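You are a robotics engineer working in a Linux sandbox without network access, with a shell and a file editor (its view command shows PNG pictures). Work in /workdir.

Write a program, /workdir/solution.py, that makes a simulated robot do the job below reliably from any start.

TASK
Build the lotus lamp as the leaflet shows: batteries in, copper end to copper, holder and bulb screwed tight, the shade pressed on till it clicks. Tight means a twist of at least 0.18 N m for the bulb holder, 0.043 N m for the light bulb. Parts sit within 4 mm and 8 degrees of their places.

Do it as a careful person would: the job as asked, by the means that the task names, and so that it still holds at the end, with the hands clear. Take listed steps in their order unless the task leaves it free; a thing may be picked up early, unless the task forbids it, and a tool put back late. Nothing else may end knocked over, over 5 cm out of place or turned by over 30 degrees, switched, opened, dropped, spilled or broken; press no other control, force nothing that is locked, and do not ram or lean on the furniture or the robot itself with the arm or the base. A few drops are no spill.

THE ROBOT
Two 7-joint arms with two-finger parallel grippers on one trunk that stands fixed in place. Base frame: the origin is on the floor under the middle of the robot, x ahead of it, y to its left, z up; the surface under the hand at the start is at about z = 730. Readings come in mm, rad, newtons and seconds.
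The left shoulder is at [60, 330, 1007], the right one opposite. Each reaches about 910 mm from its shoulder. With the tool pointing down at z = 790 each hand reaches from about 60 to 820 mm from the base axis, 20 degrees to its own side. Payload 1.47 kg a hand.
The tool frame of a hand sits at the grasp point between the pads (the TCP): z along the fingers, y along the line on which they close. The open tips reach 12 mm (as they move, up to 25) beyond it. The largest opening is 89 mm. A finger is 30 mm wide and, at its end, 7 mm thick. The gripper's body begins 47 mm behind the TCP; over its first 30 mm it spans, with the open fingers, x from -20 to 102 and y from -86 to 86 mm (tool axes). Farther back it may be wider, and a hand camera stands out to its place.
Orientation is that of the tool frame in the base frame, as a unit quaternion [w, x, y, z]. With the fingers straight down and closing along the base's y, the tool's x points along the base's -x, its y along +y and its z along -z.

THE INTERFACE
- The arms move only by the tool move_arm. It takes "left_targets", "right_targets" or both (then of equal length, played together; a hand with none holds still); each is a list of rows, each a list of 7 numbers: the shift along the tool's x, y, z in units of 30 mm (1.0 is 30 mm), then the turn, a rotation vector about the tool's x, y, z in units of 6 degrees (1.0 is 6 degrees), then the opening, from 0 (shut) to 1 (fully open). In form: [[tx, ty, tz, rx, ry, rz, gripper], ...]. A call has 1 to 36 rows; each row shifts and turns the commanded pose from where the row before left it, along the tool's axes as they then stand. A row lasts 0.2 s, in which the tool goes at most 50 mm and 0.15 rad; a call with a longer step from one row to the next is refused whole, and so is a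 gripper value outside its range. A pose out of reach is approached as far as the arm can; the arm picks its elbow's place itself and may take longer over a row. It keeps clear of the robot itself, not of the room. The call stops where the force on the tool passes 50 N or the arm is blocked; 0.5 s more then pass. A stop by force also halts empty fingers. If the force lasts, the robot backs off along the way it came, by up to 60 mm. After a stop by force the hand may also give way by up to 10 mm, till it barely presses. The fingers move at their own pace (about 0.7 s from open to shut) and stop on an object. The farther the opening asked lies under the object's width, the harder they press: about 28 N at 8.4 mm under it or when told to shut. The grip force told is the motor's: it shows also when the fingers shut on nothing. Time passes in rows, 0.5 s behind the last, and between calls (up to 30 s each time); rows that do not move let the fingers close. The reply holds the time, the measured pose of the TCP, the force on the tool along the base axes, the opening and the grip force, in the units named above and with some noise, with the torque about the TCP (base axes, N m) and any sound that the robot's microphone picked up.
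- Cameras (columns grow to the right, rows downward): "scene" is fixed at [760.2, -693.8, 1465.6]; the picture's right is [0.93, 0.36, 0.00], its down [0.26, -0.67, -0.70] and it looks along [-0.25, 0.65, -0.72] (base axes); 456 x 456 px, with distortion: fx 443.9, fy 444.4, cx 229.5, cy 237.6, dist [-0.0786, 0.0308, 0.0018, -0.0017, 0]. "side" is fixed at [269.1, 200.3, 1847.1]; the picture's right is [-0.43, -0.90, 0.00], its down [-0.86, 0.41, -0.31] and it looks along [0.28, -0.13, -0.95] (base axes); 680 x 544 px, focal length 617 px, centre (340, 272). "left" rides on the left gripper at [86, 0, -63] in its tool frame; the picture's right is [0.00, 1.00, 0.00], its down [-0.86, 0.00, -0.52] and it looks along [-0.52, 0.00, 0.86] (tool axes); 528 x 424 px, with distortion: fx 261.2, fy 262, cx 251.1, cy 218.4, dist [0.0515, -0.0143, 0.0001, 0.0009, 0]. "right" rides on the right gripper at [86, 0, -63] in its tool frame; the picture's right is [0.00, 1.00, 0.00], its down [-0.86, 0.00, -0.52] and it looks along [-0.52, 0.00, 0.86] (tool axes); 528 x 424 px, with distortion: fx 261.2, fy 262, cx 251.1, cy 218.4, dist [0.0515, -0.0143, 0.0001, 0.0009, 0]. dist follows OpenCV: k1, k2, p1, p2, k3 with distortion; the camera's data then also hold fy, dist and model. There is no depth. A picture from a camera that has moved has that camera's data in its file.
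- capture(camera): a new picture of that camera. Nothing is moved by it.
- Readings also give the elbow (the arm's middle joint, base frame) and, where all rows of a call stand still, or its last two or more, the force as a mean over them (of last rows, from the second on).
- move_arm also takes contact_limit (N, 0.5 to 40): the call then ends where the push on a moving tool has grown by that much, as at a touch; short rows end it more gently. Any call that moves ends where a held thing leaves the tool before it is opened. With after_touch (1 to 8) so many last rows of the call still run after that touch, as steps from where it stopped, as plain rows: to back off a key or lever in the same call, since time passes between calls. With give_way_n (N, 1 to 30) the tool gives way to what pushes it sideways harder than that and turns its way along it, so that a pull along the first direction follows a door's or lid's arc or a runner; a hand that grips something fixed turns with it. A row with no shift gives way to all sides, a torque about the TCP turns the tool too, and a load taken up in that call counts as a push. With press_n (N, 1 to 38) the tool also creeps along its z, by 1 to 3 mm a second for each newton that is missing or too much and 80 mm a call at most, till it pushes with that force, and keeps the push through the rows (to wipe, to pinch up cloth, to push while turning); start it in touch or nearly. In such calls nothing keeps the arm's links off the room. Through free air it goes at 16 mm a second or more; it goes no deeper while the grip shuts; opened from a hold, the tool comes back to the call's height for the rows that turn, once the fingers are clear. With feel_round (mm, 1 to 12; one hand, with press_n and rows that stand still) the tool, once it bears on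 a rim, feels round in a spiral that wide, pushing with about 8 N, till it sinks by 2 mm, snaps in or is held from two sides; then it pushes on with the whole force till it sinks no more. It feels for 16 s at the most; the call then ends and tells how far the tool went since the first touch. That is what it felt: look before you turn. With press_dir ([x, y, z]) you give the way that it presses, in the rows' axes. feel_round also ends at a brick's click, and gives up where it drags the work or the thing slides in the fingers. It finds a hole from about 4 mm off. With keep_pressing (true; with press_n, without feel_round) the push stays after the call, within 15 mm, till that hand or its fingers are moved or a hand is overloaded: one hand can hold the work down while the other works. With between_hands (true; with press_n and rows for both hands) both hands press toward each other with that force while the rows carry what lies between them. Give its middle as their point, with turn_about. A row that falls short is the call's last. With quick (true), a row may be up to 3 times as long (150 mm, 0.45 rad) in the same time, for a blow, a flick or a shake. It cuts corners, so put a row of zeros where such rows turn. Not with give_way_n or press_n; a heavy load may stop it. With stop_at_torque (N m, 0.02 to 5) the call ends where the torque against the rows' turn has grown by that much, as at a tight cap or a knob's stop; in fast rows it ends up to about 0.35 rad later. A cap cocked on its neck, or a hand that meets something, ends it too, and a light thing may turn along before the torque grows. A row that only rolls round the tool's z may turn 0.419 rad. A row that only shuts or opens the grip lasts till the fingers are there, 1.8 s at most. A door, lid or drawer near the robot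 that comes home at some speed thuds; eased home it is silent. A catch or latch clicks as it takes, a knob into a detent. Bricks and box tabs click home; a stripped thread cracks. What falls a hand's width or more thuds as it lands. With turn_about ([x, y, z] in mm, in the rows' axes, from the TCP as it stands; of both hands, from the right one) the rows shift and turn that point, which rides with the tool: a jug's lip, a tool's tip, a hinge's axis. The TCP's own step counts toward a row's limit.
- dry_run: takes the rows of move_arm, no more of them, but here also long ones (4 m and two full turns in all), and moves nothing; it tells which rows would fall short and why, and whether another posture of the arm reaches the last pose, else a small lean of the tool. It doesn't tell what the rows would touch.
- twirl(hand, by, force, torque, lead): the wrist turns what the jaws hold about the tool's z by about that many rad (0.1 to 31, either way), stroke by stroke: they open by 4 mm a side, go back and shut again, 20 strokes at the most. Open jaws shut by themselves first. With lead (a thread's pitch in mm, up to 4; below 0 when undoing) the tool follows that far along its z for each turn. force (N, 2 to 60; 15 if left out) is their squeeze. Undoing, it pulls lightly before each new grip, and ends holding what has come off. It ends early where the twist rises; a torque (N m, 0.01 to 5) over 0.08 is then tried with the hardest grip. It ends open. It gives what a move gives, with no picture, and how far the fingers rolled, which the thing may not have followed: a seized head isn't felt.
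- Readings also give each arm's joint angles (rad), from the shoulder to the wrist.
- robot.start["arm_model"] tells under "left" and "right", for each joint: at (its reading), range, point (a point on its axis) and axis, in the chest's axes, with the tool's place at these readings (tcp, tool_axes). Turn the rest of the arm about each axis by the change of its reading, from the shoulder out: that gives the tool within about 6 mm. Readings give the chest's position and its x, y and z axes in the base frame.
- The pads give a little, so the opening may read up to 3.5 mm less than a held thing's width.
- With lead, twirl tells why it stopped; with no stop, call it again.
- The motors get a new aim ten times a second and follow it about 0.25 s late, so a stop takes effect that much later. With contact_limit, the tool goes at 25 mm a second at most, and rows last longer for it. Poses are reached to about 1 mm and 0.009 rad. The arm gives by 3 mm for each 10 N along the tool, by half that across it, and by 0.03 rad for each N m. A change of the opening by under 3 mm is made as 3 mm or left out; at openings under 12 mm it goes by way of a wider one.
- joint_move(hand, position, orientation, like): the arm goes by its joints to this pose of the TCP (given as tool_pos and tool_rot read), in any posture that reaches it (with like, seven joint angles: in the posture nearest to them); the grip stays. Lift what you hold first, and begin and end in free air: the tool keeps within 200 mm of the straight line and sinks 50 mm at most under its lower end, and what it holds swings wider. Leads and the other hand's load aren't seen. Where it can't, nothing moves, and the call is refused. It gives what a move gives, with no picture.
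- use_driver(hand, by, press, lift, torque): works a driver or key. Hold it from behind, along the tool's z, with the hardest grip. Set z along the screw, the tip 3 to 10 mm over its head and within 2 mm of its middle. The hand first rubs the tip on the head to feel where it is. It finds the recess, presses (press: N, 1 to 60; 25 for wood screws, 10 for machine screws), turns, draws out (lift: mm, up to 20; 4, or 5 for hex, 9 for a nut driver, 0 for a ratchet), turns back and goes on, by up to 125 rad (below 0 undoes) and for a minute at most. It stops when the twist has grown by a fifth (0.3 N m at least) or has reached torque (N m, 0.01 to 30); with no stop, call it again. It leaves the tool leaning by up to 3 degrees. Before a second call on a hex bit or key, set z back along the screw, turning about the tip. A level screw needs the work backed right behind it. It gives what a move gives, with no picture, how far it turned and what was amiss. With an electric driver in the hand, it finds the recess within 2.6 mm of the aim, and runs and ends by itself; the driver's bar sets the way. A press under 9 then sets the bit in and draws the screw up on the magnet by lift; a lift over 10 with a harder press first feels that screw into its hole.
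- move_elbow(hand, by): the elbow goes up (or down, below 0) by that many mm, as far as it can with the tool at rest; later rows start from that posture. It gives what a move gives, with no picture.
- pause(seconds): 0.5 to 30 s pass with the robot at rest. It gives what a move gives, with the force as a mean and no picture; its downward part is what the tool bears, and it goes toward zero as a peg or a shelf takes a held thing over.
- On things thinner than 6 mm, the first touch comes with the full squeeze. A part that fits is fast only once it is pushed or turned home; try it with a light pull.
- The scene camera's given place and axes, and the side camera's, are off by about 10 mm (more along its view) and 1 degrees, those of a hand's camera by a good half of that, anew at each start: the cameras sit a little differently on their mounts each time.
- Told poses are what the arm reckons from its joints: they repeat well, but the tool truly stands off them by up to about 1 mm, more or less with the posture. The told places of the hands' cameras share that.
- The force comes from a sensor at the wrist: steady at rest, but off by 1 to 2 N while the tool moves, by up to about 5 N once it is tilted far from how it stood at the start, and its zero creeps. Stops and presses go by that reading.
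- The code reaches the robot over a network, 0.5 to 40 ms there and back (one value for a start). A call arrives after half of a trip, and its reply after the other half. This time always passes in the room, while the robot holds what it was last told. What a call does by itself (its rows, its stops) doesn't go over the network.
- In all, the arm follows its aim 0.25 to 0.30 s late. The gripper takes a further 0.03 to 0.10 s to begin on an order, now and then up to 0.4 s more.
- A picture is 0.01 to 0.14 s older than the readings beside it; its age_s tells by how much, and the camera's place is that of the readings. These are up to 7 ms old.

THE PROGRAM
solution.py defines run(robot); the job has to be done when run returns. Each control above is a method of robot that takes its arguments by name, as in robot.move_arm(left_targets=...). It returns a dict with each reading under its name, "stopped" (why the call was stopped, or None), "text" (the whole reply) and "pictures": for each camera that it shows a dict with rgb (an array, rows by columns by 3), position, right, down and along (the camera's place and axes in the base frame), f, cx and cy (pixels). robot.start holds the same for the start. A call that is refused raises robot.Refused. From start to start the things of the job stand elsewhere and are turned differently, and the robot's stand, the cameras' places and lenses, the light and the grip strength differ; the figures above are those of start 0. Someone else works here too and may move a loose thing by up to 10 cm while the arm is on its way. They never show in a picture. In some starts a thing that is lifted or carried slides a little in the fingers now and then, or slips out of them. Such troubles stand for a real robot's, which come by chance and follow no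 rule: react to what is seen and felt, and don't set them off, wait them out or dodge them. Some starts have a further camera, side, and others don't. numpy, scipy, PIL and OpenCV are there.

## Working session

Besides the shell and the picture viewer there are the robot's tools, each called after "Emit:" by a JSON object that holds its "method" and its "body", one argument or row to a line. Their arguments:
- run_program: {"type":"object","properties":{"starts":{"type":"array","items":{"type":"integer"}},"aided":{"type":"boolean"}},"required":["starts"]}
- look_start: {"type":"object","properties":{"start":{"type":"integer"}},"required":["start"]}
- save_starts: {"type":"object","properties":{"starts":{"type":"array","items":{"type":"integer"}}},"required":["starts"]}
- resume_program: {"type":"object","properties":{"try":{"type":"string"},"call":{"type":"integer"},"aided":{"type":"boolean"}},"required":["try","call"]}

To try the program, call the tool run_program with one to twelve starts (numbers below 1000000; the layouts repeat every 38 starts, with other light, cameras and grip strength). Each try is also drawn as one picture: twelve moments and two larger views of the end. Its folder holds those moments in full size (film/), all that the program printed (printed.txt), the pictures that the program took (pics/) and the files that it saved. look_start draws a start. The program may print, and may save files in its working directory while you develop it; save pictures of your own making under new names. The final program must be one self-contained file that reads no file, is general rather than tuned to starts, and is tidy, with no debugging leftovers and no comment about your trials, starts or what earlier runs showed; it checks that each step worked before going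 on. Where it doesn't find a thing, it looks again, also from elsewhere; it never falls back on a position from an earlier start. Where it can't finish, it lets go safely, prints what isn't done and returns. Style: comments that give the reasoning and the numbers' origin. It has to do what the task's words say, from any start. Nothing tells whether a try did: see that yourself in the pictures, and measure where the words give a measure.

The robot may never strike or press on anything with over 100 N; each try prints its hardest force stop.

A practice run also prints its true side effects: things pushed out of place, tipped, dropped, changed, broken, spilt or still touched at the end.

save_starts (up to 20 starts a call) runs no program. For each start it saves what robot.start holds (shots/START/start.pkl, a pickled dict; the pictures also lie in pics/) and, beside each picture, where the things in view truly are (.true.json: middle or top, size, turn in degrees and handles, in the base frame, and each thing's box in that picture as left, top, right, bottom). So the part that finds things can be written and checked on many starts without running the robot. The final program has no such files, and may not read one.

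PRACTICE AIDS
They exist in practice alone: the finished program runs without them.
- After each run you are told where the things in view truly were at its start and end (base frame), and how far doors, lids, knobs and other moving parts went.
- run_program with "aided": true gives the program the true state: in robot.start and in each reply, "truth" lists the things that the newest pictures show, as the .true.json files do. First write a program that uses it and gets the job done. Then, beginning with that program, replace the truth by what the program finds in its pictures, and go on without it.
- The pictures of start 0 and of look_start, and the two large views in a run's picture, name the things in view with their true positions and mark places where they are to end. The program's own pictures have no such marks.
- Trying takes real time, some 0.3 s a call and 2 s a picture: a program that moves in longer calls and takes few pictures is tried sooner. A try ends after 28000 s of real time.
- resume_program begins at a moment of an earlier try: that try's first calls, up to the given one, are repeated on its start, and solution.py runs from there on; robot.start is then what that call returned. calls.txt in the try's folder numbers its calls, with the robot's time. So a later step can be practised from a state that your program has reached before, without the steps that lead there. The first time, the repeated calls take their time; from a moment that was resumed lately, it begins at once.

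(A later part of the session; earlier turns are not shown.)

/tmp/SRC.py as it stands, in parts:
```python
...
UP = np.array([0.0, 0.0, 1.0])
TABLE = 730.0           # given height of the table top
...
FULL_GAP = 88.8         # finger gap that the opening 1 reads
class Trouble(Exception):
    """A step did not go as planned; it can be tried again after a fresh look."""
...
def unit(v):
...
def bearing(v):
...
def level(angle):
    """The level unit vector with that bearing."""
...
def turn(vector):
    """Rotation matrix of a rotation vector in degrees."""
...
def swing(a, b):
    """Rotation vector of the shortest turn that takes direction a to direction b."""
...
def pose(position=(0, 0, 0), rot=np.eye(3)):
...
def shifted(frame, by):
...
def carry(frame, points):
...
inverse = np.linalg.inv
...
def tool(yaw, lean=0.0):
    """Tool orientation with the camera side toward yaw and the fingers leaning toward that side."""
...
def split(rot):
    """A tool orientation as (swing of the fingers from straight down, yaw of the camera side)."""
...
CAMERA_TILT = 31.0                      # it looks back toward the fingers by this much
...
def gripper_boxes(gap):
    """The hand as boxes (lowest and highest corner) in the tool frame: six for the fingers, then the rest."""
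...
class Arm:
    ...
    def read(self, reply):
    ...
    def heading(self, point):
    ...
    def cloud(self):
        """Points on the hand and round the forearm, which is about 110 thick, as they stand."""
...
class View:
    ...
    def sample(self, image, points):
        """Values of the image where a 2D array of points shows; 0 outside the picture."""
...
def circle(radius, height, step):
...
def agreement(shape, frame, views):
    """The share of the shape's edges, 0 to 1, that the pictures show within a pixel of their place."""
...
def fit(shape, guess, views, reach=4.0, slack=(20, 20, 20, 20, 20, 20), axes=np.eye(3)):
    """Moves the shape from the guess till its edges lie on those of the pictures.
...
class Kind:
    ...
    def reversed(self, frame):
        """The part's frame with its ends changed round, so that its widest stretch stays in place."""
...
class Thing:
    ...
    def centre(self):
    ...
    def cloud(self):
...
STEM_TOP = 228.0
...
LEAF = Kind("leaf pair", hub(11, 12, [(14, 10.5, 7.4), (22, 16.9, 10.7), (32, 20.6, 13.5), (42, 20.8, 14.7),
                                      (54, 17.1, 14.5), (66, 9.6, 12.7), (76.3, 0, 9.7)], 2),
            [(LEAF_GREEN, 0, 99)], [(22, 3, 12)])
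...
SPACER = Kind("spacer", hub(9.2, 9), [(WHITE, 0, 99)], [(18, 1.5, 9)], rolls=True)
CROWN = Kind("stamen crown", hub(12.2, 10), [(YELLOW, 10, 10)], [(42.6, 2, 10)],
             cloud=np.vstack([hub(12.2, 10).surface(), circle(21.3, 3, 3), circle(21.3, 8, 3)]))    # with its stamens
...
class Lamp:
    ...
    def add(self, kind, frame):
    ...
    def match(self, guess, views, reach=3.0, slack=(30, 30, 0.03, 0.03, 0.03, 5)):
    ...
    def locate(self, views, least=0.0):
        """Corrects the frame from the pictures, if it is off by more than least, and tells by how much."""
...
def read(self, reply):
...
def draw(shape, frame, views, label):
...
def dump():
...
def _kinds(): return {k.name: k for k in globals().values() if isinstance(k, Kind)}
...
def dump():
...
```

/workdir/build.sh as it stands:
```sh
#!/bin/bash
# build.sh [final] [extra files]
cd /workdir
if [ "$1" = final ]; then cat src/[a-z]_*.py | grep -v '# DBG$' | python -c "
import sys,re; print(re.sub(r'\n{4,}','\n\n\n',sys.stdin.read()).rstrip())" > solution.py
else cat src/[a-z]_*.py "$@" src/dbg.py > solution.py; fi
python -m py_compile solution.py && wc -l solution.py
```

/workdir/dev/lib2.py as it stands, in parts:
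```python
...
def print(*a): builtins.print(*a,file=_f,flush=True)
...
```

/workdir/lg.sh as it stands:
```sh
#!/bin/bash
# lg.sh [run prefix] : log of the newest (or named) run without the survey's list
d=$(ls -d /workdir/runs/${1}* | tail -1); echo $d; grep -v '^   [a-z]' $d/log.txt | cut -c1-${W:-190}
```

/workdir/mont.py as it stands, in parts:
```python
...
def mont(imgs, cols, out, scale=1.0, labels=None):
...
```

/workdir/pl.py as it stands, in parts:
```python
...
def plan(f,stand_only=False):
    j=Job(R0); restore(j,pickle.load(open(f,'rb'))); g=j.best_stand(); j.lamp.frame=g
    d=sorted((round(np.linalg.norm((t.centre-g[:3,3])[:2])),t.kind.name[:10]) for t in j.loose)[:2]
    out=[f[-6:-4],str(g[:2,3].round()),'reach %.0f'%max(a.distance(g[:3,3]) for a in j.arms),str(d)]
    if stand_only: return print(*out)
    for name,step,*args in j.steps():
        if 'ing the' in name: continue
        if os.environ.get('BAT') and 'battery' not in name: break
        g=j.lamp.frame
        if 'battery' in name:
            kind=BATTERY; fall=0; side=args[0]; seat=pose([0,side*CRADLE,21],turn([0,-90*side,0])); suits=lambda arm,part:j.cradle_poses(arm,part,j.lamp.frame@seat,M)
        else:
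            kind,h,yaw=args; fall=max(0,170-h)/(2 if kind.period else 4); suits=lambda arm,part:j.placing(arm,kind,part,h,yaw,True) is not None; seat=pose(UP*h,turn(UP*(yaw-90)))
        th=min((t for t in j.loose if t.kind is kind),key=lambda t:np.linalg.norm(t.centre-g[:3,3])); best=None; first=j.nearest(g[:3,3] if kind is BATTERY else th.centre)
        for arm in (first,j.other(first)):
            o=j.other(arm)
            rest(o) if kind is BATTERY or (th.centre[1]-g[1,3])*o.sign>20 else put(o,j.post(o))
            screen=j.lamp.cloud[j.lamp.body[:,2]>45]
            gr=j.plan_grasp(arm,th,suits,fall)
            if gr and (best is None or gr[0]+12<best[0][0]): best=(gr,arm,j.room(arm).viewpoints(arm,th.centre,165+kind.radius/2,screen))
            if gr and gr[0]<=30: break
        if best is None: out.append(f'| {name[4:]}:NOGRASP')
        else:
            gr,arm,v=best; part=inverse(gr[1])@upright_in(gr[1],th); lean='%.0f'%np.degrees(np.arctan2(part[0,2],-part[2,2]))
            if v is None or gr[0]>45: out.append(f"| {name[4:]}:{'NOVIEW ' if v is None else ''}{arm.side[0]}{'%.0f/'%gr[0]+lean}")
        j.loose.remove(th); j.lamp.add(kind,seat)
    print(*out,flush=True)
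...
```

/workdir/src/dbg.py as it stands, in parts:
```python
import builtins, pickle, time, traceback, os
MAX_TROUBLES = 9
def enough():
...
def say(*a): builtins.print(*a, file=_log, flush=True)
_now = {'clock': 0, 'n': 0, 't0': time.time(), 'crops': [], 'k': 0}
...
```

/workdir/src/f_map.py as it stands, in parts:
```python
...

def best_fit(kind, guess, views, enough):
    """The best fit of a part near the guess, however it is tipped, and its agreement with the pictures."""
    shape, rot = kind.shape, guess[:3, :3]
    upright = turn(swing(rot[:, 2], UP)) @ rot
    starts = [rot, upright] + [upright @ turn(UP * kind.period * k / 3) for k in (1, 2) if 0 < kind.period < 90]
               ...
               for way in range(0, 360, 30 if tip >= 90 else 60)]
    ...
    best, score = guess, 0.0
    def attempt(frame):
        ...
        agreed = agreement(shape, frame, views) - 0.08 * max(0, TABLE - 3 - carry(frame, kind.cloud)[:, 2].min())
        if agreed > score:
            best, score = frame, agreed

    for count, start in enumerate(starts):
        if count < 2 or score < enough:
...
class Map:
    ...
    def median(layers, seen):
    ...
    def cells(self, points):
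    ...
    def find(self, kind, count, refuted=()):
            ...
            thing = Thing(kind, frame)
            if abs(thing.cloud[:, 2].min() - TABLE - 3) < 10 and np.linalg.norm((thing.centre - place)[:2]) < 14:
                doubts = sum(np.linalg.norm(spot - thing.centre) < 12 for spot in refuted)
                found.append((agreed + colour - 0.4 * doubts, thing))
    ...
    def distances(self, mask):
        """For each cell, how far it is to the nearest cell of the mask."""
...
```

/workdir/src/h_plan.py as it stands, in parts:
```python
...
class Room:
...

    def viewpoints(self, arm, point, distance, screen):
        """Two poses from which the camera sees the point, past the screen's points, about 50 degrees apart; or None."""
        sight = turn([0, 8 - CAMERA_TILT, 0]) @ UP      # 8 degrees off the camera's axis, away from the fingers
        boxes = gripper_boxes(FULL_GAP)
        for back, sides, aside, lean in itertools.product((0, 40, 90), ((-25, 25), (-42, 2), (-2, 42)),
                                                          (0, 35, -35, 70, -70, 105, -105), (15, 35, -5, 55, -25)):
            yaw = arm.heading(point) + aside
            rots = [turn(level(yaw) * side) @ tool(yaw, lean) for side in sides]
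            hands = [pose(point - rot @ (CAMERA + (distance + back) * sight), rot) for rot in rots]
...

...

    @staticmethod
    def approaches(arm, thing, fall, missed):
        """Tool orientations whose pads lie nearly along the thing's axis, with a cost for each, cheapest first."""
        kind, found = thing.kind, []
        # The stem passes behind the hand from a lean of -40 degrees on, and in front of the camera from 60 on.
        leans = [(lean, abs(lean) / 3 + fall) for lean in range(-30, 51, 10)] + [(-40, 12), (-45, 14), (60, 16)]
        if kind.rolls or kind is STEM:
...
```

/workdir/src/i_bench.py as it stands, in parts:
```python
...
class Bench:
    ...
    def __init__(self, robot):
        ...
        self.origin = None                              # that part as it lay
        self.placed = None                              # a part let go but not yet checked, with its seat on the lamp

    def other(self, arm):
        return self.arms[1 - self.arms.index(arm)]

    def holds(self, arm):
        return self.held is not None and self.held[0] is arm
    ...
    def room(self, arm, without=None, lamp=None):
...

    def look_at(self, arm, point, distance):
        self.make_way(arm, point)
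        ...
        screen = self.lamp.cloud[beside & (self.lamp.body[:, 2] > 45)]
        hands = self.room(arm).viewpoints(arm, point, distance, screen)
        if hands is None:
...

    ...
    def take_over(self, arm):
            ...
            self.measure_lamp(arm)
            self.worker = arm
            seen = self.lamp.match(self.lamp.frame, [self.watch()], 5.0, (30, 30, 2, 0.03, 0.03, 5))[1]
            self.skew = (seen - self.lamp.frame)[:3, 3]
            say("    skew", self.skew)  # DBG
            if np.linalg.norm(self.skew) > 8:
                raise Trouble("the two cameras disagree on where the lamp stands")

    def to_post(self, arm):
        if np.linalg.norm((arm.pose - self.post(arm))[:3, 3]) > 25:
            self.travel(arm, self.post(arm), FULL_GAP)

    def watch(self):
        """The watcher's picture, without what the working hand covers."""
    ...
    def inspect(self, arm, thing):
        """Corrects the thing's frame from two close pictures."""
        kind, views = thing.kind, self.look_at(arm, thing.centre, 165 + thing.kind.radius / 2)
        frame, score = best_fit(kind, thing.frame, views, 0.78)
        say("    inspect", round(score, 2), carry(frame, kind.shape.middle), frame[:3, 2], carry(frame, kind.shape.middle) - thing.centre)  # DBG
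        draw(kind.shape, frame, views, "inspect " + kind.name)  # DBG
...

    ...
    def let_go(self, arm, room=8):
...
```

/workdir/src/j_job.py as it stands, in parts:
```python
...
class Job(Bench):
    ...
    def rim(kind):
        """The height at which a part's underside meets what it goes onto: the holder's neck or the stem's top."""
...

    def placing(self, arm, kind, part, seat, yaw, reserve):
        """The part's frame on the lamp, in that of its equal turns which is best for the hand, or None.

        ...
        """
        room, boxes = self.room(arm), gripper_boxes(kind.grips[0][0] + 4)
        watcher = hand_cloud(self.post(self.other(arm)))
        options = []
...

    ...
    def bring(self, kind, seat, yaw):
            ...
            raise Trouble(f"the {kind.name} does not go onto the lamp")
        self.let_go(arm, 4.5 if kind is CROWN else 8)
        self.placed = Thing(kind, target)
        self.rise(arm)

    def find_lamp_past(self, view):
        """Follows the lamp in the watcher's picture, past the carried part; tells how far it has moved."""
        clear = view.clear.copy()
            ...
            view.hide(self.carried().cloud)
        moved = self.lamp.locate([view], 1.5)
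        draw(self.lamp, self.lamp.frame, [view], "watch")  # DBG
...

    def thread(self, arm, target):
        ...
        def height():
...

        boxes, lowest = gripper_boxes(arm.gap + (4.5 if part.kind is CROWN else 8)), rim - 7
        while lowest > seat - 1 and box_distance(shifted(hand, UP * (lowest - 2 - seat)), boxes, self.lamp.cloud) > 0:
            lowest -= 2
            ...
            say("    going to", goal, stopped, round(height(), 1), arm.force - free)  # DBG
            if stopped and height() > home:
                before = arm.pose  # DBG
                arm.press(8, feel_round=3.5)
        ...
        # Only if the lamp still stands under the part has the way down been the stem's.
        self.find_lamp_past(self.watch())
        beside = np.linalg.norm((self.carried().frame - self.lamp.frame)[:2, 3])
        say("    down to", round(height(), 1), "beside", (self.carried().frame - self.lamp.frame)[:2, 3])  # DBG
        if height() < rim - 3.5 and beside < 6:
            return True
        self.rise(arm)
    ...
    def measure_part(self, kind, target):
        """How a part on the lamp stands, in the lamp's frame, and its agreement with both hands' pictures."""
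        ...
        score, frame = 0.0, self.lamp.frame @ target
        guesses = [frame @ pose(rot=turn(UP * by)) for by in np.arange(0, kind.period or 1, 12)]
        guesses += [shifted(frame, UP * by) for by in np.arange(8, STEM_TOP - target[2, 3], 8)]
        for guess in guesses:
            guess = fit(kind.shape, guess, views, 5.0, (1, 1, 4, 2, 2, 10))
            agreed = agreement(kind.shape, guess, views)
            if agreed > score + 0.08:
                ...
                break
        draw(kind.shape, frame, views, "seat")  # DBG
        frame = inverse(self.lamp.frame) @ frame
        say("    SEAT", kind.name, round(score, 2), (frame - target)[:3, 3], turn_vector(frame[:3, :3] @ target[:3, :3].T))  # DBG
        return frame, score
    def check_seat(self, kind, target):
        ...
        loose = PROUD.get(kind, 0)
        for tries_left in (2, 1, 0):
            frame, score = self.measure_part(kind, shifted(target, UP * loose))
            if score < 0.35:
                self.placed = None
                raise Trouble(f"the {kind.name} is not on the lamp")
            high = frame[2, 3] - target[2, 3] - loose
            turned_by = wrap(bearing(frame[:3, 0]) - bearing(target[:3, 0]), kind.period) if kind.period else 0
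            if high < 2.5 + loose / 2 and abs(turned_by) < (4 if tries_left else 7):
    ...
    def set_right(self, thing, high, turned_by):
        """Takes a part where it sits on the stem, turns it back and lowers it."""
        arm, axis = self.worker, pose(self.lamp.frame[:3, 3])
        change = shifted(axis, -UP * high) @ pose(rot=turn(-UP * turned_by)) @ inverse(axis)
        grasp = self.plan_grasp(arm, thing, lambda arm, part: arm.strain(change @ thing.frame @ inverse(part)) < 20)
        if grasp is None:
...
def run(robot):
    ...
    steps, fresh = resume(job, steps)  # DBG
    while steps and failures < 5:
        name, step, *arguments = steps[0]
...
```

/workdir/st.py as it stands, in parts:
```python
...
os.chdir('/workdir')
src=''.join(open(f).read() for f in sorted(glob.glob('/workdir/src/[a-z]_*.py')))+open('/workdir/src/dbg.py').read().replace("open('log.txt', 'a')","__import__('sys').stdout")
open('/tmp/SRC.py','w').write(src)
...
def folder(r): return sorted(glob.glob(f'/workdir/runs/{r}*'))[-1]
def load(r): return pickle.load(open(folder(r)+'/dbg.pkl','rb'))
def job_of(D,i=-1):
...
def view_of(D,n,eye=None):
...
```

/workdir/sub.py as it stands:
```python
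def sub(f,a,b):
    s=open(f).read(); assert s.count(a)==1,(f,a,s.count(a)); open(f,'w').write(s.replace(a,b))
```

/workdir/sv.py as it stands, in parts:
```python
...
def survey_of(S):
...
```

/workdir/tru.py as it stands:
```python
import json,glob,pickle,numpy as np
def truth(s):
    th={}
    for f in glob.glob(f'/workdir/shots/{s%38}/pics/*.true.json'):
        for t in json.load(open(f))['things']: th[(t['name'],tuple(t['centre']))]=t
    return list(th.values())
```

```bash
cd /workdir && for r in 130 162 175; do W=150 ./lg.sh 036_start$r | awk '/== the light bulb/{p=1} /== the shade/{p=0} p' | grep -v "^    lamp\|skew\|ACCEPTED\|stand\|last look\|cost" ; echo; done | head -150
```

```text
== the light bulb at 236 mm at 928 s, call 562, real 1868
    inspect 0.88 [ 373.41 -346.22  746.55] [ 0.97 -0.22  0.02] [-0.22  0.59 -0.29]
    grasp right [ 365.36 -351.7   766.79] [ 0.09  0.32 -0.94] -9 in part [-21.26   3.75  15.5 ] [ 0.98 -0.17 -0.  ]
    gap 22.1 27.7 [ 0.2 -0.4  0.2]
    in hand 0.86 [ 2.18 -0.03  0.63] [ 0.3   1.63 -0.23] 22.1
    going to 237 True 248.3 [-0.3 -0.1  0.4]
    FELT 248.6 [0.2 5.9 0.1]  [ 0.2 -0.2  7.7]
    down to 248.6 beside [0.09 5.72]
    in hand 0.8 [2.4  0.08 0.36] [ 0.28  1.36 -0.19] 22.1
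    going to 237 True 248.4 [0.  0.  0.7]
    HEARD the right tool went since the first touch: [0.1, -1.2, 0.0] | stops so far: 1, the hardest at 50 N | stopped in row 2 (right hand): the forc
    FELT 248.5 [ 0.  -1.2 -0.2] and): the force on the tool passed its limit at 50 N (t [0. 0. 0.]
    down to 248.5 beside [ 0.43 -1.57]
    in hand 0.86 [2.37 0.22 0.74] [ 0.34  1.23 -0.21] 22.1
    going to 238 True 249.0 [0.1 0.  0.7]
    FELT 249.0 [ 5.2  6.2 -0.4]  [2.4 2.5 7.5]
    down to 249.0 beside [5.43 7.25]
    in hand 0.86 [ 0.27 -0.33  0.47] [ 0.13  0.65 -0.04] 22.1
    going to 238 True 249.6 [ 0.  -0.2  0.7]
    FELT 249.8 [0.7 0.4 0.2]  [4.8 1.6 8.2]
    down to 249.8 beside [0.2  0.44]
    in hand 0.81 [0.12 0.16 0.32] [-0.07  0.5   0.02] 22.1
    going to 238 True 250.0 [-0.2  0.1  1.6]
    FELT 250.4 [-0.4 -1.2  0.2]  [3.3 4.5 9.3]
    down to 250.4 beside [0.13 1.19]
!! TROUBLE the light bulb does not go onto the lamp ['put_on:1711', 'bring:1738']
== the light bulb at 236 mm at 1075 s, call 626, real 2632
    inspect 0.89 [ 371.89 -344.52  746.24] [ 0.98 -0.22  0.02] [-0.35  0.5  -1.5 ]
    other arm 39.537105686356114 None
    grasp right [ 366.13 -339.87  764.57] [-0.02 -0.18 -0.98] -11 in part [-14.38  12.06  15.5 ] [ 0.77 -0.64 -0.  ]
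    touched -0.3
    then -0.2 [-0.4  0.   0.4]
    gap 22.1 27.9 [-0.5 -0.1  0.6]
    in hand 0.82 [ 2.71 -0.22  0.64] [-0.04  1.36  0.03] 22.1
    going to 237 True 248.3 [ 0.1 -0.2  0.5]
    FELT 248.0 [ 2.1  3.1 -0.6]  [-1.   4.9  7.5]
    down to 248.0 beside [1.19 3.4 ]
    in hand 0.72 [2.47 0.01 0.53] [-0.45  1.79  0.42] 22.1
    going to 237 True 248.3 [0.2 0.1 0.5]
    FELT 248.3 [0.3 0.4 0. ]  [1.  0.4 6.2]
    down to 248.3 beside [0.59 0.22]
    in hand 0.84 [ 2.48 -0.02  0.52] [-0.44  0.34  0.08] 22.1
    going to 238 True 248.7 [0.3 0.2 0.8]
    FELT 250.5 [5.5 3.2 1.5]  [-3.4  4.9 10.6]
    SEARCHED 0.54 [460.57  35.83 730.  ] 52.3 [-0. -0.  1.]
    down to 250.5 beside [5.49 6.55]
    in hand 0.84 [ 0.3  -0.32  0.6 ] [-0.05  1.74  0.03] 22.1
    going to 238 True 249.8 [ 0.1 -0.1  1.1]
    FELT 249.3 [ -1.6 -10.2  -0.6]  [ 0.2 -4.5  8.4]
    down to 249.3 beside [-1.5  -9.75]
    in hand 0.79 [0.46 0.3  0.25] [-0.27  0.57  0.07] 22.1
    going to 238 True 249.7 [0.3 0.  0.6]
    FELT 250.6 [ 0.4 -4.5  0.8]  [-1.3  5.5  9.7]
    down to 250.6 beside [-0.44 -1.37]
!! TROUBLE the light bulb does not go onto the lamp ['put_on:1711', 'bring:1738']
== the light bulb at 236 mm at 1317 s, call 749, real 3529
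    inspect 0.87 [ 371.09 -344.34  746.53] [ 0.97 -0.22  0.03] [ 0.02  0.63 -0.86]
    other arm 67.77107776904371 None
    grasp right [ 365.73 -350.74  767.01] [ 0.1   0.33 -0.94] -9 in part [-21.55   3.8   18.5 ] [ 0.98 -0.17 -0.  ]
    gap 22.1 27.6 [-0.1 -0.4  0.1]
    in hand 0.84 [2.39 0.21 0.19] [ 0.17  1.7  -0.16] 22.1
    going to 237 True 244.5 [-1.   1.5  0.8]
    down to 244.5 beside [0.3 1. ]
    SEAT light bulb 0.71 [ 0.02 -0.07 -0.64] [ 0.65 -0.75  0.01]
== tightening the light bulb at 1434 s, call 832, real 3674
    twirl [ 459.9   38.9 1014. ] stops so far: 1, the hardest at 50 N | fingers rolled: 9.634 | strokes: 5
    twirl [ 460.    39.  1013.1] stops so far: 1, the hardest at 50 N | fingers rolled: 2.496 | strokes: 4 | stopped: the twist at the wrist rose to t
    SEAT light bulb 0.74 [0.18 0.17 0.3 ] [-0.21  0.39  0.  ]

== the light bulb at 236 mm at 1052 s, call 667, real 1922
    inspect 0.77 [ 540.88 -113.05  747.49] [ 0.28 -0.96  0.03] [-0.45 -1.   -0.79]
    grasp right [ 545.33 -104.62  767.32] [-0.29 -0.12 -0.95] -99 in part [10.55 18.28 15.5 ] [-0.5  -0.87 -0.  ]
    gap 22.1 27.7 [-0.1  0.   0.2]
    in hand 0.77 [1.06 0.51 1.25] [ 0.31  0.7  -0.13] 22.1
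    going to 237 True 248.5 [-0.2  0.1  1.1]
    FELT 247.9 [-1.2 -0.5 -0.8]  [0.6 3.4 8.3]
    down to 247.9 beside [-1.97 -0.12]
    in hand 0.77 [1.17 0.54 1.34] [ 0.31  0.72 -0.12] 22.1
    going to 237 True 248.2 [ 0.1 -0.1  0.8]
    FELT 248.2 [ 0.6 -0.8 -0.1]  [-0.6 -1.4  9.4]
    down to 248.2 beside [ 1.77 -0.69]
    in hand 0.72 [0.93 0.57 1.25] [ 0.15  0.92 -0.07] 22.1
    going to 238 True 249.5 [0.2 0.  1.2]
    FELT 249.6 [-0.7 -0.7 -0.2]  [3.6 3.4 8. ]
    down to 249.6 beside [1.34 0.16]
    in hand 0.78 [0.79 0.13 0.75] [ 0.15  0.1  -0.01] 22.1
    going to 238 True 250.5 [ 0.2 -0.2  1. ]
    FELT 250.3 [ 0.   4.1 -0.4]  [0.8 5.3 7.6]
    down to 250.3 beside [0.42 4.64]
    in hand 0.77 [-0.28  0.1   0.24] [-0.06  0.05  0.  ] 22.1
    going to 238 True 250.5 [ 0.4 -0.3  1.3]
    FELT 250.4 [-0.5  3.2 -0.5]  [ 1.8 -5.2  9.1]
    down to 250.4 beside [-1.61  2.89]
!! TROUBLE the light bulb does not go onto the lamp ['put_on:1711', 'bring:1738']
== the light bulb at 236 mm at 1208 s, call 732, real 2794
    inspect 0.78 [ 541.44 -112.04  747.01] [ 0.27 -0.96  0.04] [ 0.24 -0.46  0.  ]
    grasp right [ 549.78 -116.9   770.63] [-0.09 -0.58 -0.81] -94 in part [-0.   24.3  29.48] [-0.   -0.87  0.5 ]
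    gap 22.1 27.9 [-0.3  0.  -0.2]
    in hand 0.84 [1.28 0.34 0.36] [ 0.31  2.18 -0.32] 22.1
    going to 242 False 242.3 [ 0.1  1.  -0.4]
    down to 242.3 beside [ 0.13 -0.12]
    SEAT light bulb 0.6 [ 0.43 -0.26 -0.96] [-0.09 -0.9   0.  ]
== tightening the light bulb at 1332 s, call 817, real 2940
    twirl [ 485.4  116.5 1013. ] fingers rolled: 9.634 | strokes: 5
    twirl [ 486.   116.7 1011.9] fingers rolled: 2.67 | strokes: 4 | stopped: the twist at the wrist rose to the torque asked for
    SEAT light bulb 0.69 [0.36 0.02 0.35] [-0.11  0.28  0.01]

== the light bulb at 236 mm at 1088 s, call 629, real 2204
    inspect 0.8 [428.56  68.06 740.51] [0.63 0.77 0.06] [ 0.82 -0.88  1.44]
    other arm 54.067790664255654 None
    grasp left [423.25  75.27 764.75] [ 0.57  0.23 -0.78] 90 in part [  4.44 -25.2   25.27] [-0.15  0.85  0.5 ]
    gap 21.9 27.8 [-1.1  0.4 -1. ]
    in hand 0.75 [ 1.29 -0.08  0.32] [ 0.51  1.4  -0.4 ] 21.9
    going to 242 False 241.9 [-1.2  1.   1. ]
    down to 241.9 beside [0.1  0.42]
    SEAT light bulb 0.55 [-0.22 -0.48  0.09] [-0.32  0.49 -0.04]
== tightening the light bulb at 1150 s, call 660, real 2298
      dry: 26 left hand would fall short: row 2 (row 2: joint 2, 7 at its end (1 is at the shoulder); short by 19.0 mm and 0.017 rad; another posture 
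      dry: 26 left hand would fall short: row 2, 3, 5 (row 2: joint 2, 7 at its end (1 is at the shoulder); short by 35.0 mm and 0.017 rad; another po
      dry: 28 left hand would fall short: row 2, 3 (row 2: joint 2, 7 at its end (1 is at the shoulder); short by 35.0 mm and 0.017 rad; another postu
      dry: 24 left hand would fall short: row 2, 3 (row 2: joint 2, 7 at its end (1 is at the shoulder); short by 35.0 mm and 0.017 rad; another postu
    NO ROUTE left [ 496.94  133.48 1054.39] [  85.71 -114.42  -97.92  151.38   65.37   12.09 -174.01]
!! TROUBLE the left hand did not arrive (out of reach) ['tighten:1854', 'over_lamp:1847', 'travel:1268', 'rest:291', 'move:242']
== tightening the light bulb at 1152 s, call 665, real 2300
    twirl [ 496.3  133.8 1013.4] fingers rolled: 9.634 | strokes: 5
    twirl [ 496.2  133.8 1012.1] fingers rolled: 2.496 | strokes: 4 | stopped: the twist at the wrist rose to the torque asked for
    SEAT light bulb 0.62 [-0.03 -0.27  0.25] [-0.16 -0.2   0.  ]
```

```bash
cd /workdir && cat > t47.py <<'E'
import glob,re,collections
C=collections.defaultdict(list)
for d in sorted(glob.glob('runs/03[456]*')):
    L=[l for l in open(d+'/log.txt').read().split('\n') if 'HEARD' not in l]; step=''
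    for i,l in enumerate(L):
        if l.startswith('=='): step=l[7:].split(' mm')[0]
        if 'going to' in l and 'True' in l:
            h=float(l.split()[4]); f=L[i+1].split()[1] if 'FELT' in L[i+1] else '-'
            if not 225<h<230 or (f!='-' and float(f)>float(step.split()[-1])+3 and float(f)>200): C[step].append(f'{h:.0f}>{f}')
for k,v in C.items(): print(k,' '.join(v))
E
python t47.py; grep -h "SEAT" runs/03[56]*/log.txt | grep -v battery | python -c "
import sys,re,collections,numpy as np
C=collections.defaultdict(list)
for l in sys.stdin:
    n=re.match(r' *SEAT ([a-z ]+) ',l).group(1); v=[float(x) for x in re.findall(r'-?\d+\.\d*(?:e[-+]\d+)?',l)]; C[n].append(v[:7])
for k,v in C.items():
    v=np.array(v); print(k,len(v),'score pct',np.percentile(v[:,0],[0,5,50]).round(2),'z',np.percentile(v[:,3],[0,5,50,95,100]).round(1),'tilt',np.percentile(np.hypot(v[:,4],v[:,5]),[50,95]).round(1))
"
```

```text
small petal tier at 190 224>185.5 225>186.2
bulb holder at 216 220>- 222>- 227>219.7 226>220.2 221>- 220>- 220>- 219>- 222>- 221>- 221>- 220>- 221>- 226>220.5 220>- 220>- 220>- 220>- 226>219.9 221>- 221>- 220>-
light bulb at 236 242>- 240>- 242>- 245>244.5 240>- 241>- 242>- 241>- 242>- 242>- 242>- 241>- 248>248.6 248>248.5 249>249.0 250>249.8 250>250.4 248>248.0 248>248.3 249>250.5 250>249.3 250>250.6 244>- 242>- 248>241.9 241>- 241>- 248>247.9 248>248.2 250>249.6 250>250.3 250>250.4 241>-
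leaf pair at 70 70>- 71>- 70>- 71>-
stem sleeve at 82 227>216.5 216>193.8 82>-
foot cover at 14 205>124.5 207>125.6 196>116.4 15>- 206>125.6 16>- 205>126.1 206>127.0 209>128.9 205>125.9
stem sleeve at 54 208>128.9 65>64.4 70>70.0 70>70.1 61>60.8 61>61.1 62>56.9 61>55.4 55>- 62>61.8 62>62.1 55>- 129>66.6 67>66.5 55>-
shade at 236 282>276.5 278>275.6 278>276.8 276>273.9 281>275.3 286>285.1 283>251.7 262>249.8 237>- 238>- 238>- 248>235.9 248>236.5 247>236.8 248>236.2 238>-
stamen crown at 206 224>203.7 224>202.2
stem sleeve at 110 209>153.4 211>131.2 224>154.0
large petal tier at 140 210>146.8
leaf pair at 98 138>97.8 106>98.5 227>220.6 221>220.5 220>220.8 131>96.6
spacer at 181 210>179.7 182>-
spacer at 156 210>155.8 211>155.5
foot cover 24 score pct [0.49 0.56 0.64] z [-3.  -2.7 -0.6  0.1  0.5] tilt [1.  1.9]
stem sleeve 68 score pct [0.48 0.51 0.62] z [-4.2 -2.8  0.2  1.7  2.4] tilt [0.2 0.4]
leaf pair 54 score pct [0.33 0.6  0.79] z [ -2.1  -1.9  -0.3   0.6 111.6] tilt [0.7 1.7]
calyx 28 score pct [0.68 0.72 0.77] z [-0.4 -0.3  0.4  0.8  0.9] tilt [0.2 0.6]
large petal tier 24 score pct [0.69 0.7  0.78] z [-2.6 -2.2 -1.  -0.2 -0. ] tilt [0.4 1. ]
spacer 41 score pct [0.51 0.55 0.64] z [-2.7 -0.9  0.2  0.7  0.9] tilt [0.3 0.4]
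medium petal tier 22 score pct [0.57 0.57 0.69] z [-3.2 -3.1 -0.9 -0.5 -0.5] tilt [0.7 1.2]
small petal tier 23 score pct [0.55 0.57 0.62] z [-3.3 -2.9 -1.4 -1.  -0.9] tilt [0.7 1. ]
stamen crown 20 score pct [0.67 0.68 0.73] z [-2.3 -1.8 -0.8 -0.2  0. ] tilt [0.6 0.9]
bulb holder 40 score pct [0.61 0.62 0.73] z [-1.8 -1.1  0.2  0.8  1. ] tilt [1.  1.4]
light bulb 38 score pct [0.48 0.55 0.66] z [-2.8 -1.2 -0.3  0.9  1.1] tilt [0.5 1. ]
shade 34 score pct [0.69 0.72 0.84] z [-1.2 -1.   0.   0.9  1.2] tilt [0.9 1.4]
```

```bash
cd /workdir && cat > t48.py <<'E'
import glob,re,collections
import numpy as np
per={'leaf':180,'calyx':72,'large':60,'medium':60,'small':60}; first=collections.defaultdict(list)
for d in sorted(glob.glob('runs/03[456]*')):
    step='';seq=collections.defaultdict(list)
    for l in open(d+'/log.txt'):
        if l.startswith('=='): step=l[7:].split(' mm')[0]
        k=step.split()[0] if step else ''
        if k in per:
            if 'SEAT' in l:
                v=[float(x) for x in re.findall(r'-?\d+\.\d*(?:e[-+]\d+)?',l)]; seq[step].append(round((v[6]+per[k]/2)%per[k]-per[k]/2,1))
            if l.startswith('    grasp'):
                v=[float(x) for x in re.findall(r'-?\d+\.\d*(?:e[-+]\d+)?',l.split('[')[-1])]; seq[step].append('L%.0f'%np.degrees(np.arccos(min(1,-v[2]))))
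            if 'down to' in l: seq[step].append('h'+l.split()[2].split('.')[0])
    for s,q in seq.items():
        n=[x for x in q if not isinstance(x,str)]
        if n: first[s.split()[0]].append(n[0])
        if len(n)>1: print(d[5:],s,q)
for k,v in first.items(): print(k,np.round(sorted(v)).astype(int).tolist())
E
python t48.py
```

```text
034_start102 calyx at 126 ['L0', 'h160', 13.1, 'L30', 0.3]
034_start102 large petal tier at 140 ['L0', 'h159', -7.3, 'L30', -1.0]
034_start104 small petal tier at 190 ['L0', 'h189', -4.7, 'L0', 0.0]
035_start120 medium petal tier at 165 ['L0', 'h163', 4.2, 'L0', -3.1]
035_start122 small petal tier at 190 ['L0', 'h189', -4.4, 'L0', -5.6, 'L0', -1.6]
035_start124 leaf pair at 98 ['L20', 'h147', 10.3, 'L40', -0.4]
035_start125 leaf pair at 98 ['L0', 'h166', -4.3, 'L40', -0.7]
035_start125 calyx at 126 ['L0', 'h160', 6.7, 'L30', 0.3]
035_start128 calyx at 126 ['L0', 'h160', -7.2, 'L30', 0.6]
035_start128 large petal tier at 140 ['L0', 'h160', -12.2, 'L30', -0.8]
035_start129 calyx at 126 ['L0', 'L0', 'h160', 5.7, 'L30', 1.0]
035_start137 calyx at 126 ['L0', 'h160', -7.2, 'L30', -0.4]
035_start137 large petal tier at 140 ['L0', 'h146', 4.2, 'L30', 0.7]
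035_start141 leaf pair at 70 ['L40', 'h70', 5.6, 'L40', 'L0', 6.8, 'L40', -0.5]
036_start114 small petal tier at 190 ['L0', 'h188', -4.3, 'L0', 1.5]
036_start116 calyx at 126 ['L0', 'h160', -4.8, 'L30', 1.0]
036_start131 leaf pair at 70 ['L40', 'h68', -12.6, 'L40', 11.6, 'L60', 6.2]
036_start131 leaf pair at 98 ['L40', 'h220', -3.2, 'L0', -1.2, 'L0']
036_start132 calyx at 126 ['L0', 'h161', 6.8, 'L30', -0.7]
036_start159 large petal tier at 140 ['L11', 'h159', 4.4, 'L30', 0.7]
036_start160 calyx at 126 ['L0', 'h161', -19.3, 'L30', 0.5]
036_start177 leaf pair at 70 ['L40', 'h69', -4.7, 'L40', 4.8, 'L60', 1.5]
leaf [-13, -5, -4, -3, -3, -2, -2, -2, -2, -2, -1, -1, -1, -1, -1, -1, 0, 0, 0, 0, 0, 0, 0, 0, 0, 0, 0, 0, 0, 0, 0, 0, 0, 0, 0, 0, 0, 0, 1, 1, 1, 1, 1, 1, 1, 2, 3, 4, 6, 10]
calyx [-19, -7, -7, -5, -4, -3, -3, -2, -2, -2, -1, -1, 0, 0, 1, 2, 2, 3, 4, 6, 7, 7, 13]
large [-12, -7, -3, -3, -3, -2, -1, 0, 0, 0, 0, 1, 1, 1, 2, 2, 2, 2, 2, 2, 2, 4, 4]
medium [-3, -1, -1, -1, -1, -1, 0, 0, 0, 0, 0, 0, 0, 1, 1, 1, 1, 1, 2, 2, 2, 2, 4]
small [-5, -4, -4, -3, -3, -2, -1, 0, 0, 0, 0, 0, 0, 0, 0, 0, 0, 0, 1, 1, 2, 4]
```

```bash
cd /workdir && cp -r src tmp/src036 && python - <<'E'
from sub import sub
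# spacer verification
sub('src/f_map.py','''def best_fit(kind, guess, views, enough):''','''def hole_contrast(frame, views):
    """How clearly a spacer shows a bright face round a darker hole: from 0.15 up if it is one, else 0 or less."""
    marks, weights = [], []
    for view in views:
        facing = frame[:3, 2] @ unit(view.eye - frame[:3, 3])
        face = frame if facing > 0 else SPACER.reversed(frame)
        hole, ring, ground = (view.sample(view.tones, carry(face, circle(radius, SPACER.height, 2))[None])[0, :, 0]
                              for radius in (1.5, 6.7, 25))
        marks.append(min(np.percentile(ring, 25) - np.median(hole), np.median(ring) - np.median(ground) + 0.3))
        weights.append(facing ** 2 + 0.01)
    return np.average(marks, weights=weights) if views else 0.0


def best_fit(kind, guess, views, enough):''')
sub('src/f_map.py','''        if agreed > score:
            best, score = frame, agreed

    for count''','''        if kind is SPACER:      # its few edges also fit on many other things
            agreed += np.clip(hole_contrast(frame, views) - 0.15, -0.3, 0)
        if agreed > score:
            best, score = frame, agreed

    for count''')
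sub('src/f_map.py','''            if abs(thing.cloud[:, 2].min() - TABLE - 3) < 10 and np.linalg.norm((thing.centre - place)[:2]) < 14:
''','''            if abs(thing.cloud[:, 2].min() - TABLE - 3) < 10 and np.linalg.norm((thing.centre - place)[:2]) < 14 \\
                    and self.distances(~self.table)[self.cells(thing.centre)] > 6:
''')
# viewpoints along an axis
sub('src/h_plan.py','''    def viewpoints(self, arm, point, distance, screen):
        """Two poses from which the camera sees the point, past the screen's points, about 50 degrees apart; or None."""
        sight = turn([0, 8 - CAMERA_TILT, 0]) @ UP      # 8 degrees off the camera's axis, away from the fingers
        boxes = gripper_boxes(FULL_GAP)
        for back, sides, aside, lean in itertools.product((0, 40, 90), ((-25, 25), (-42, 2), (-2, 42)),
                                                          (0, 35, -35, 70, -70, 105, -105), (15, 35, -5, 55, -25)):
            yaw = arm.heading(point) + aside
''','''    def viewpoints(self, arm, point, distance, screen, along):
        """Two poses from which the camera sees the point past the screen's points, about 50 degrees apart; or None.

        They look down on it or, if a line is given, as nearly along that as the arm can.
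        """
        sight = turn([0, 8 - CAMERA_TILT, 0]) @ UP      # 8 degrees off the camera's axis, away from the fingers
        boxes = gripper_boxes(FULL_GAP)
        stances = [(arm.heading(point) + aside, lean)
                   for aside in (0, 35, -35, 70, -70, 105, -105) for lean in (15, 35, -5, 55, -25)]
        if along is not None:
            stances.sort(key=lambda stance: -abs(along @ tool(*stance) @ sight))
        for back, sides, (yaw, lean) in itertools.product((0, 40, 90), ((-25, 25), (-42, 2), (-2, 42)), stances):
''')
sub('src/i_bench.py','def look_at(self, arm, point, distance):','def look_at(self, arm, point, distance, along=None):')
sub('src/i_bench.py','viewpoints(arm, point, distance, screen)','viewpoints(arm, point, distance, screen, along)')
sub('src/i_bench.py','''        """Corrects the thing's frame from two close pictures."""
        kind, views = thing.kind, self.look_at(arm, thing.centre, 165 + thing.kind.radius / 2)
        frame, score = best_fit(kind, thing.frame, views, 0.78)
''','''        """Corrects the thing's frame from two close pictures, and two more if it is tipped and shows badly."""
        kind, distance = thing.kind, 165 + thing.kind.radius / 2
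        views = self.look_at(arm, thing.centre, distance)
        frame, score = best_fit(kind, thing.frame, views, 0.78)
        if 0.3 < score < 0.72 and abs(frame[2, 2]) < 0.95:
            say("    weak", round(score, 2), frame[:3, 2])  # DBG
            views += self.look_at(arm, thing.centre, distance, frame[:3, 2])
            frame, score = best_fit(kind, frame, views, 0.78)
''')
# watcher reference
sub('src/i_bench.py','''            self.worker = arm
            seen = self.lamp.match(self.lamp.frame, [self.watch()], 5.0, (30, 30, 2, 0.03, 0.03, 5))[1]
            self.skew = (seen - self.lamp.frame)[:3, 3]
            say("    skew", self.skew)  # DBG
            if np.linalg.norm(self.skew) > 8:
                raise Trouble("the two cameras disagree on where the lamp stands")
''','''            self.worker = arm
            if self.align_watcher() > 8:
                raise Trouble("the two cameras disagree on where the lamp stands")

    def align_watcher(self):
        """Takes what the watcher now sees of the lamp for its known place; tells by how much that differed."""
        seen = self.lamp.match(self.lamp.frame, [self.watch()], 5.0, (30, 30, 2, 0.03, 0.03, 5))[1]
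        change = (seen - self.lamp.frame)[:3, 3]
        self.skew = self.skew + change
        say("    skew", self.skew)  # DBG
        return np.linalg.norm(change)
''')
sub('src/i_bench.py','''        self.placed = None                              # a part let go but not yet checked, with its seat on the lamp
''','''        self.placed = None                              # a part let go but not yet checked, with its seat on the lamp
        self.doubted = False                            # that part has not been seen there at the first look
''')
# pads, shut and open
sub('src/j_job.py','''        room, boxes = self.room(arm), gripper_boxes(kind.grips[0][0] + 4)
        watcher =''','''        boxes = np.concatenate([gripper_boxes(kind.grips[0][0] + more) for more in (0, 4)])
        watcher =''')
sub('src/j_job.py','''        boxes, lowest = gripper_boxes(arm.gap + (4.5 if part.kind is CROWN else 8)), rim - 7
        while''','''        boxes = np.concatenate([gripper_boxes(arm.gap + more) for more in (0, self.release(part.kind))])
        lowest = rim - 7
        while''')
sub('src/j_job.py','''        self.let_go(arm, 4.5 if kind is CROWN else 8)
        self.placed = Thing(kind, target)
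''','''        self.let_go(arm, self.release(kind))
        self.placed, self.doubted = Thing(kind, target), False
''')
sub('src/j_job.py','''    def placing(self, arm''','''    @staticmethod
    def release(kind):
        """How far the fingers open to let a part go. Round the crown, the inner petals leave little room."""
        return 4.5 if kind is CROWN else 8

    def placing(self, arm''')
sub('src/j_job.py','''            if stopped and height() > home:
''','''            # A part may catch on the top or where the thread ends, at 210. Lower down, feeling would drag the lamp.
            if stopped and height() > max(home, 195):
''')
sub('src/j_job.py','''        self.find_lamp_past(self.watch())
        beside =''','''        self.find_lamp_past(self.watch(), 3)
        beside =''')
sub('src/j_job.py','''        if height() < rim - 3.5 and beside < 6:
''','''        # A part that has stuck on the thread is cocked and would stay there.
        if height() < min(rim - 3.5, max(home + 6, lowest + 3, 200)) and beside < 6:
''')
sub('src/j_job.py','''    def find_lamp_past(self, view):
        """Follows the lamp in the watcher's picture, past the carried part; tells how far it has moved."""''','''    def find_lamp_past(self, view, least=1.5):
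        """Follows the lamp in the watcher's picture, past the carried part; tells how far it has moved."""''')
sub('src/j_job.py','moved = self.lamp.locate([view], 1.5)','moved = self.lamp.locate([view], least)')
sub('src/j_job.py','''        guesses = [frame @ pose(rot=turn(UP * by)) for by in np.arange(0, kind.period or 1, 12)]
        guesses += [shifted(frame, UP * by) for by in np.arange(8, STEM_TOP - target[2, 3], 8)]
        for guess in guesses:
            guess = fit(kind.shape, guess, views, 5.0, (1, 1, 4, 2, 2, 10))
''','''        # It may have turned as it fell, or have stuck on its way, cocked.
        heights, turns = np.arange(0, max(1, STEM_TOP - target[2, 3]), 8), np.arange(0, kind.period or 1, 12)
        for high, by in itertools.product(heights, turns):
            guess = self.lamp.frame @ target @ pose(UP * high, turn(UP * by))
            guess = fit(kind.shape, guess, views, 5.0, (1, 1, 4, 6, 6, 10) if high else (1, 1, 4, 2, 2, 10))
''')
sub('src/j_job.py','''        for tries_left in (2, 1, 0):''','''        for tries_left in (3, 2, 1, 0):''')
sub('src/j_job.py','''            if score < 0.35:
                self.placed = None
                raise Trouble(f"the {kind.name} is not on the lamp")
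''','''            if score < 0.35:
                # The lamp may have been moved, so the part counts as lost only if a fresh look does not show it.
                self.placed, self.doubted = None if self.doubted else self.placed, True
                raise Trouble(f"the {kind.name} is not to be seen on the lamp")
''')
sub('src/j_job.py','''                self.placed = None
                return self.lamp.add(kind, target @ pose(rot=turn(UP * turned_by)))
''','''                self.placed = None
                self.lamp.add(kind, target @ pose(rot=turn(UP * turned_by)))
                # Each new part shifts the watcher's fit a little. A large shift means that the lamp has moved.
                self.worker = self.worker if self.align_watcher() < 5 else None
                return
''')
sub('src/j_job.py','''        """Takes a part where it sits on the stem, turns it back and lowers it."""
        arm, axis = self.worker, pose(self.lamp.frame[:3, 3])
        change = shifted(axis, -UP * high) @ pose(rot=turn(-UP * turned_by)) @ inverse(axis)
''','''        """Takes a part where it sits on the stem, rights it if it is cocked, turns it back and lowers it."""
        arm, hub = self.worker, np.r_[self.lamp.frame[:2, 3], thing.centre[2]]
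        tilt = swing(thing.frame[:3, 2], self.lamp.frame[:3, 2])
        change = pose(hub - UP * high, turn(-UP * turned_by) @ turn(tilt * (np.linalg.norm(tilt) > 4))) @ pose(-hub)
''')
sub('src/j_job.py','failures < 5','failures < 8')
sub('src/dbg.py','MAX_TROUBLES = 9','MAX_TROUBLES = 14')
sub('pl.py','165+kind.radius/2,screen)','165+kind.radius/2,screen,None)')
E
./build.sh; cat > t49.py <<'E'
from st import *
import st
D=load('036_start131')
for i,s in enumerate(D['states']): print(i,s['label'],s['call'])
idx=[i for i,s in enumerate(D['states']) if 'leaf pair has moved' in s['label']][0]
for si,(a,b) in ((idx,(84,85)),(idx+2,(107,106))):
    j=job_of(D,si); eyes={n:e for l,f,vs in D['fits'] for n,e in vs if l=='seat'}
    va,vb=view_of(D,a,eyes[a]),view_of(D,b,eyes[b])
    j.take_over=lambda arm:None; j.watch=lambda:va; j.worker=j.arms[1]; j.worker.look=lambda:vb
    t0=time.time(); j.measure_part(LEAF,j.placed.frame if j.placed else job_of(D,idx).placed.frame); print(time.time()-t0)
mont(st._now['crops'],4,'/workdir/v.png')
E
python t49.py
```

```text
2051 solution.py
0 the first battery 56
1 the second battery 98
2 the foot cover at 14 mm 141
3 the stem sleeve at 54 mm 178
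4 the leaf pair at 70 mm 208
5 the stem sleeve at 82 mm 262
6 the leaf pair at 98 mm 290
7 TROUBLE the leaf pair has moved 324
8 the leaf pair at 98 mm 364
9 TROUBLE the leaf pair is not on the lamp 375
10 the leaf pair at 98 mm 415
11 TROUBLE the leaf pair is not where it was seen 430
12 the leaf pair at 98 mm 486
13 TROUBLE the leaf pair is not where it was seen 501
14 the leaf pair at 98 mm 541
15 TROUBLE the leaf pair is not where it was seen 556
    SEAT leaf pair 0.36 [  0.12  -0.57 111.66] [ 0.45 -1.42 -1.95]
5.45022177696228
    SEAT leaf pair 0.33 [ 0.28 -0.4  -0.14] [-0.22  0.28 -1.23]
5.90226411819458
```

```bash
cd /workdir && cat > t50.py <<'E'
from st import *
import st
D=load('036_start131'); j=job_of(D,9)
V=[view_of(D,n) for n in (103,104,105)]
best=[]
for yaw in range(0,180,30):
    g=j.lamp.frame@pose(UP*224,turn(UP*yaw)); 
    for way in range(0,360,60):
        f=fit(LEAF.shape,g@pose(rot=turn(level(way)*15)),V,8.0); best.append((agreement(LEAF.shape,f,V),f))
a,f=max(best,key=lambda x:x[0]); L=inverse(j.lamp.frame)@f; print(a,L[:3,3],L[:3,2],bearing(L[:3,0]))
draw(LEAF.shape,f,V+[view_of(D,84),view_of(D,85),view_of(D,86)],'x')
mont(st._now['crops'],6,'/workdir/v.png')
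E
python t50.py
```

```text
0.7939159549191196 [  1.25   0.53 223.24] [-0.28 -0.34  0.9 ] 74.51515827945917
```

View /workdir/v.png

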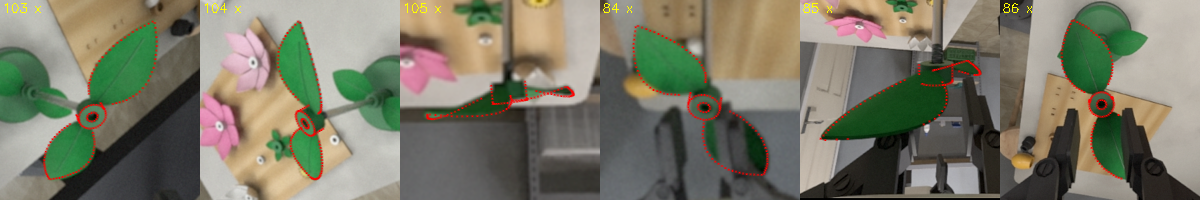

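```bash
cd /workdir && python - <<'E'
from sub import sub
sub('src/j_job.py','''        # It may have turned as it fell, or have stuck on its way, cocked.
        heights, turns = np.arange(0, max(1, STEM_TOP - target[2, 3]), 8), np.arange(0, kind.period or 1, 12)
        for high, by in itertools.product(heights, turns):
            guess = self.lamp.frame @ target @ pose(UP * high, turn(UP * by))
            guess = fit(kind.shape, guess, views, 5.0, (1, 1, 4, 6, 6, 10) if high else (1, 1, 4, 2, 2, 10))
''','''        # It may have turned as it fell, or have stopped short.
        guesses = [frame @ pose(rot=turn(UP * by)) for by in np.arange(0, kind.period or 1, 12)]
        guesses += [shifted(frame, UP * by) for by in np.arange(8, STEM_TOP - target[2, 3], 8)]
        for guess in guesses:
            guess = fit(kind.shape, guess, views, 5.0, (1, 1, 4, 2, 2, 10))
''')
sub('src/j_job.py','''                break
        draw(kind.shape, frame, views, "seat")  # DBG
''','''                break
        if score < 0.45:        # or it may hang on the stem's top, cocked
            top = shifted(guesses[0], UP * (self.rim(kind) - 5 - target[2, 3]))
            guess, agreed = best_fit(kind, top, views, 0.6)
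            if agreed > 0.5 and np.linalg.norm((guess - top)[:3, 3]) < 15:
                score, frame = agreed, guess
        draw(kind.shape, frame, views, "seat")  # DBG
''')
E
python t49.py | tail -4
```

```text
    SEAT leaf pair 0.76 [  3.97   4.58 124.98] [ 18.12 -19.04  14.04]
0.9460659027099609
    SEAT leaf pair 0.81 [  2.03   0.75 126.34] [ 18.21 -18.9   11.49]
0.9241664409637451
```

```bash
cd /workdir && cat res.py; cat > t51.py <<'E'
from sv import *
from tru import truth
st.say=lambda *a:None
for r in sys.argv[1:]:
    S=load(r)['shots'][:16]
    for s in S: s['pic']['rgb']=cv2.imdecode(s['pic']['rgb'],1)
    t0=time.time(); s=survey_of(S); n=int(folder(r).split('start')[1]); T=truth(n); bad=[]
    pickle.dump(s,open(f'tmp/sv/{n%38:02d}.pkl','wb'))
    K=st._kinds()
    for name,fr in s['loose']:
        c=Thing(K[name],fr).centre; ts=[np.linalg.norm((np.array(t['centre'])-c)[:2]) for t in T if t['name']==name]
        if ts and min(ts)>8: bad.append((name,c.round(),round(min(ts))))
    print(r,len(s['loose']),'%.0f s'%(time.time()-t0),bad,[(n[:5],Thing(K[n],f).centre.round()) for n,f in s['loose'] if 'wood' in n],flush=True)
E
R=$(ls runs | grep "^036"); (python t51.py $(echo "$R" | sed -n '1~2p') & python t51.py $(echo "$R" | sed -n '2~2p'); wait)
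```

```text
"""res.py RUN index : build solution.py that resumes at that snapshot; prints the call number"""
import sys,glob,pickle,zlib,base64,os
f=sorted(glob.glob(f'/workdir/runs/{sys.argv[1]}*'))[-1]; D=pickle.load(open(f+'/dbg.pkl','rb'))
if len(sys.argv)<3:
    for i,s in enumerate(D['states']): print(i,s['call'],s['label'])
else:
    s=D['states'][int(sys.argv[2])]
    open('/tmp/resume.py','w').write('_RESUME = %r\n'%base64.b64encode(zlib.compress(pickle.dumps(s))).decode())
    os.system('./build.sh /tmp/resume.py'); print(os.path.basename(f),s['call'],s['label'])
036_start114 19 22 s [] [('woode', array([ 415., -272.,  742.]))]
036_start116 19 34 s [] [('woode', array([ 450., -159.,  742.]))]
036_start130 19 22 s [] [('woode', array([ 400., -322.,  742.]))]
036_start118 19 43 s [] [('woode', array([ 347., -173.,  744.]))]
036_start132 19 31 s [] [('woode', array([ 393., -152.,  741.]))]
036_start131 19 26 s [] [('woode', array([ 394., -223.,  741.]))]
036_start159 19 35 s [] [('woode', array([ 500., -290.,  742.]))]
036_start133 19 38 s [] [('woode', array([ 448., -195.,  737.]))]
036_start162 19 36 s [] [('woode', array([ 514., -142.,  741.]))]
036_start160 19 43 s [] [('woode', array([ 442., -176.,  741.]))]
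036_start177 19 36 s [] [('woode', array([ 441., -225.,  741.]))]
036_start175 19 29 s [] [('woode', array([ 505., -126.,  739.]))]
```

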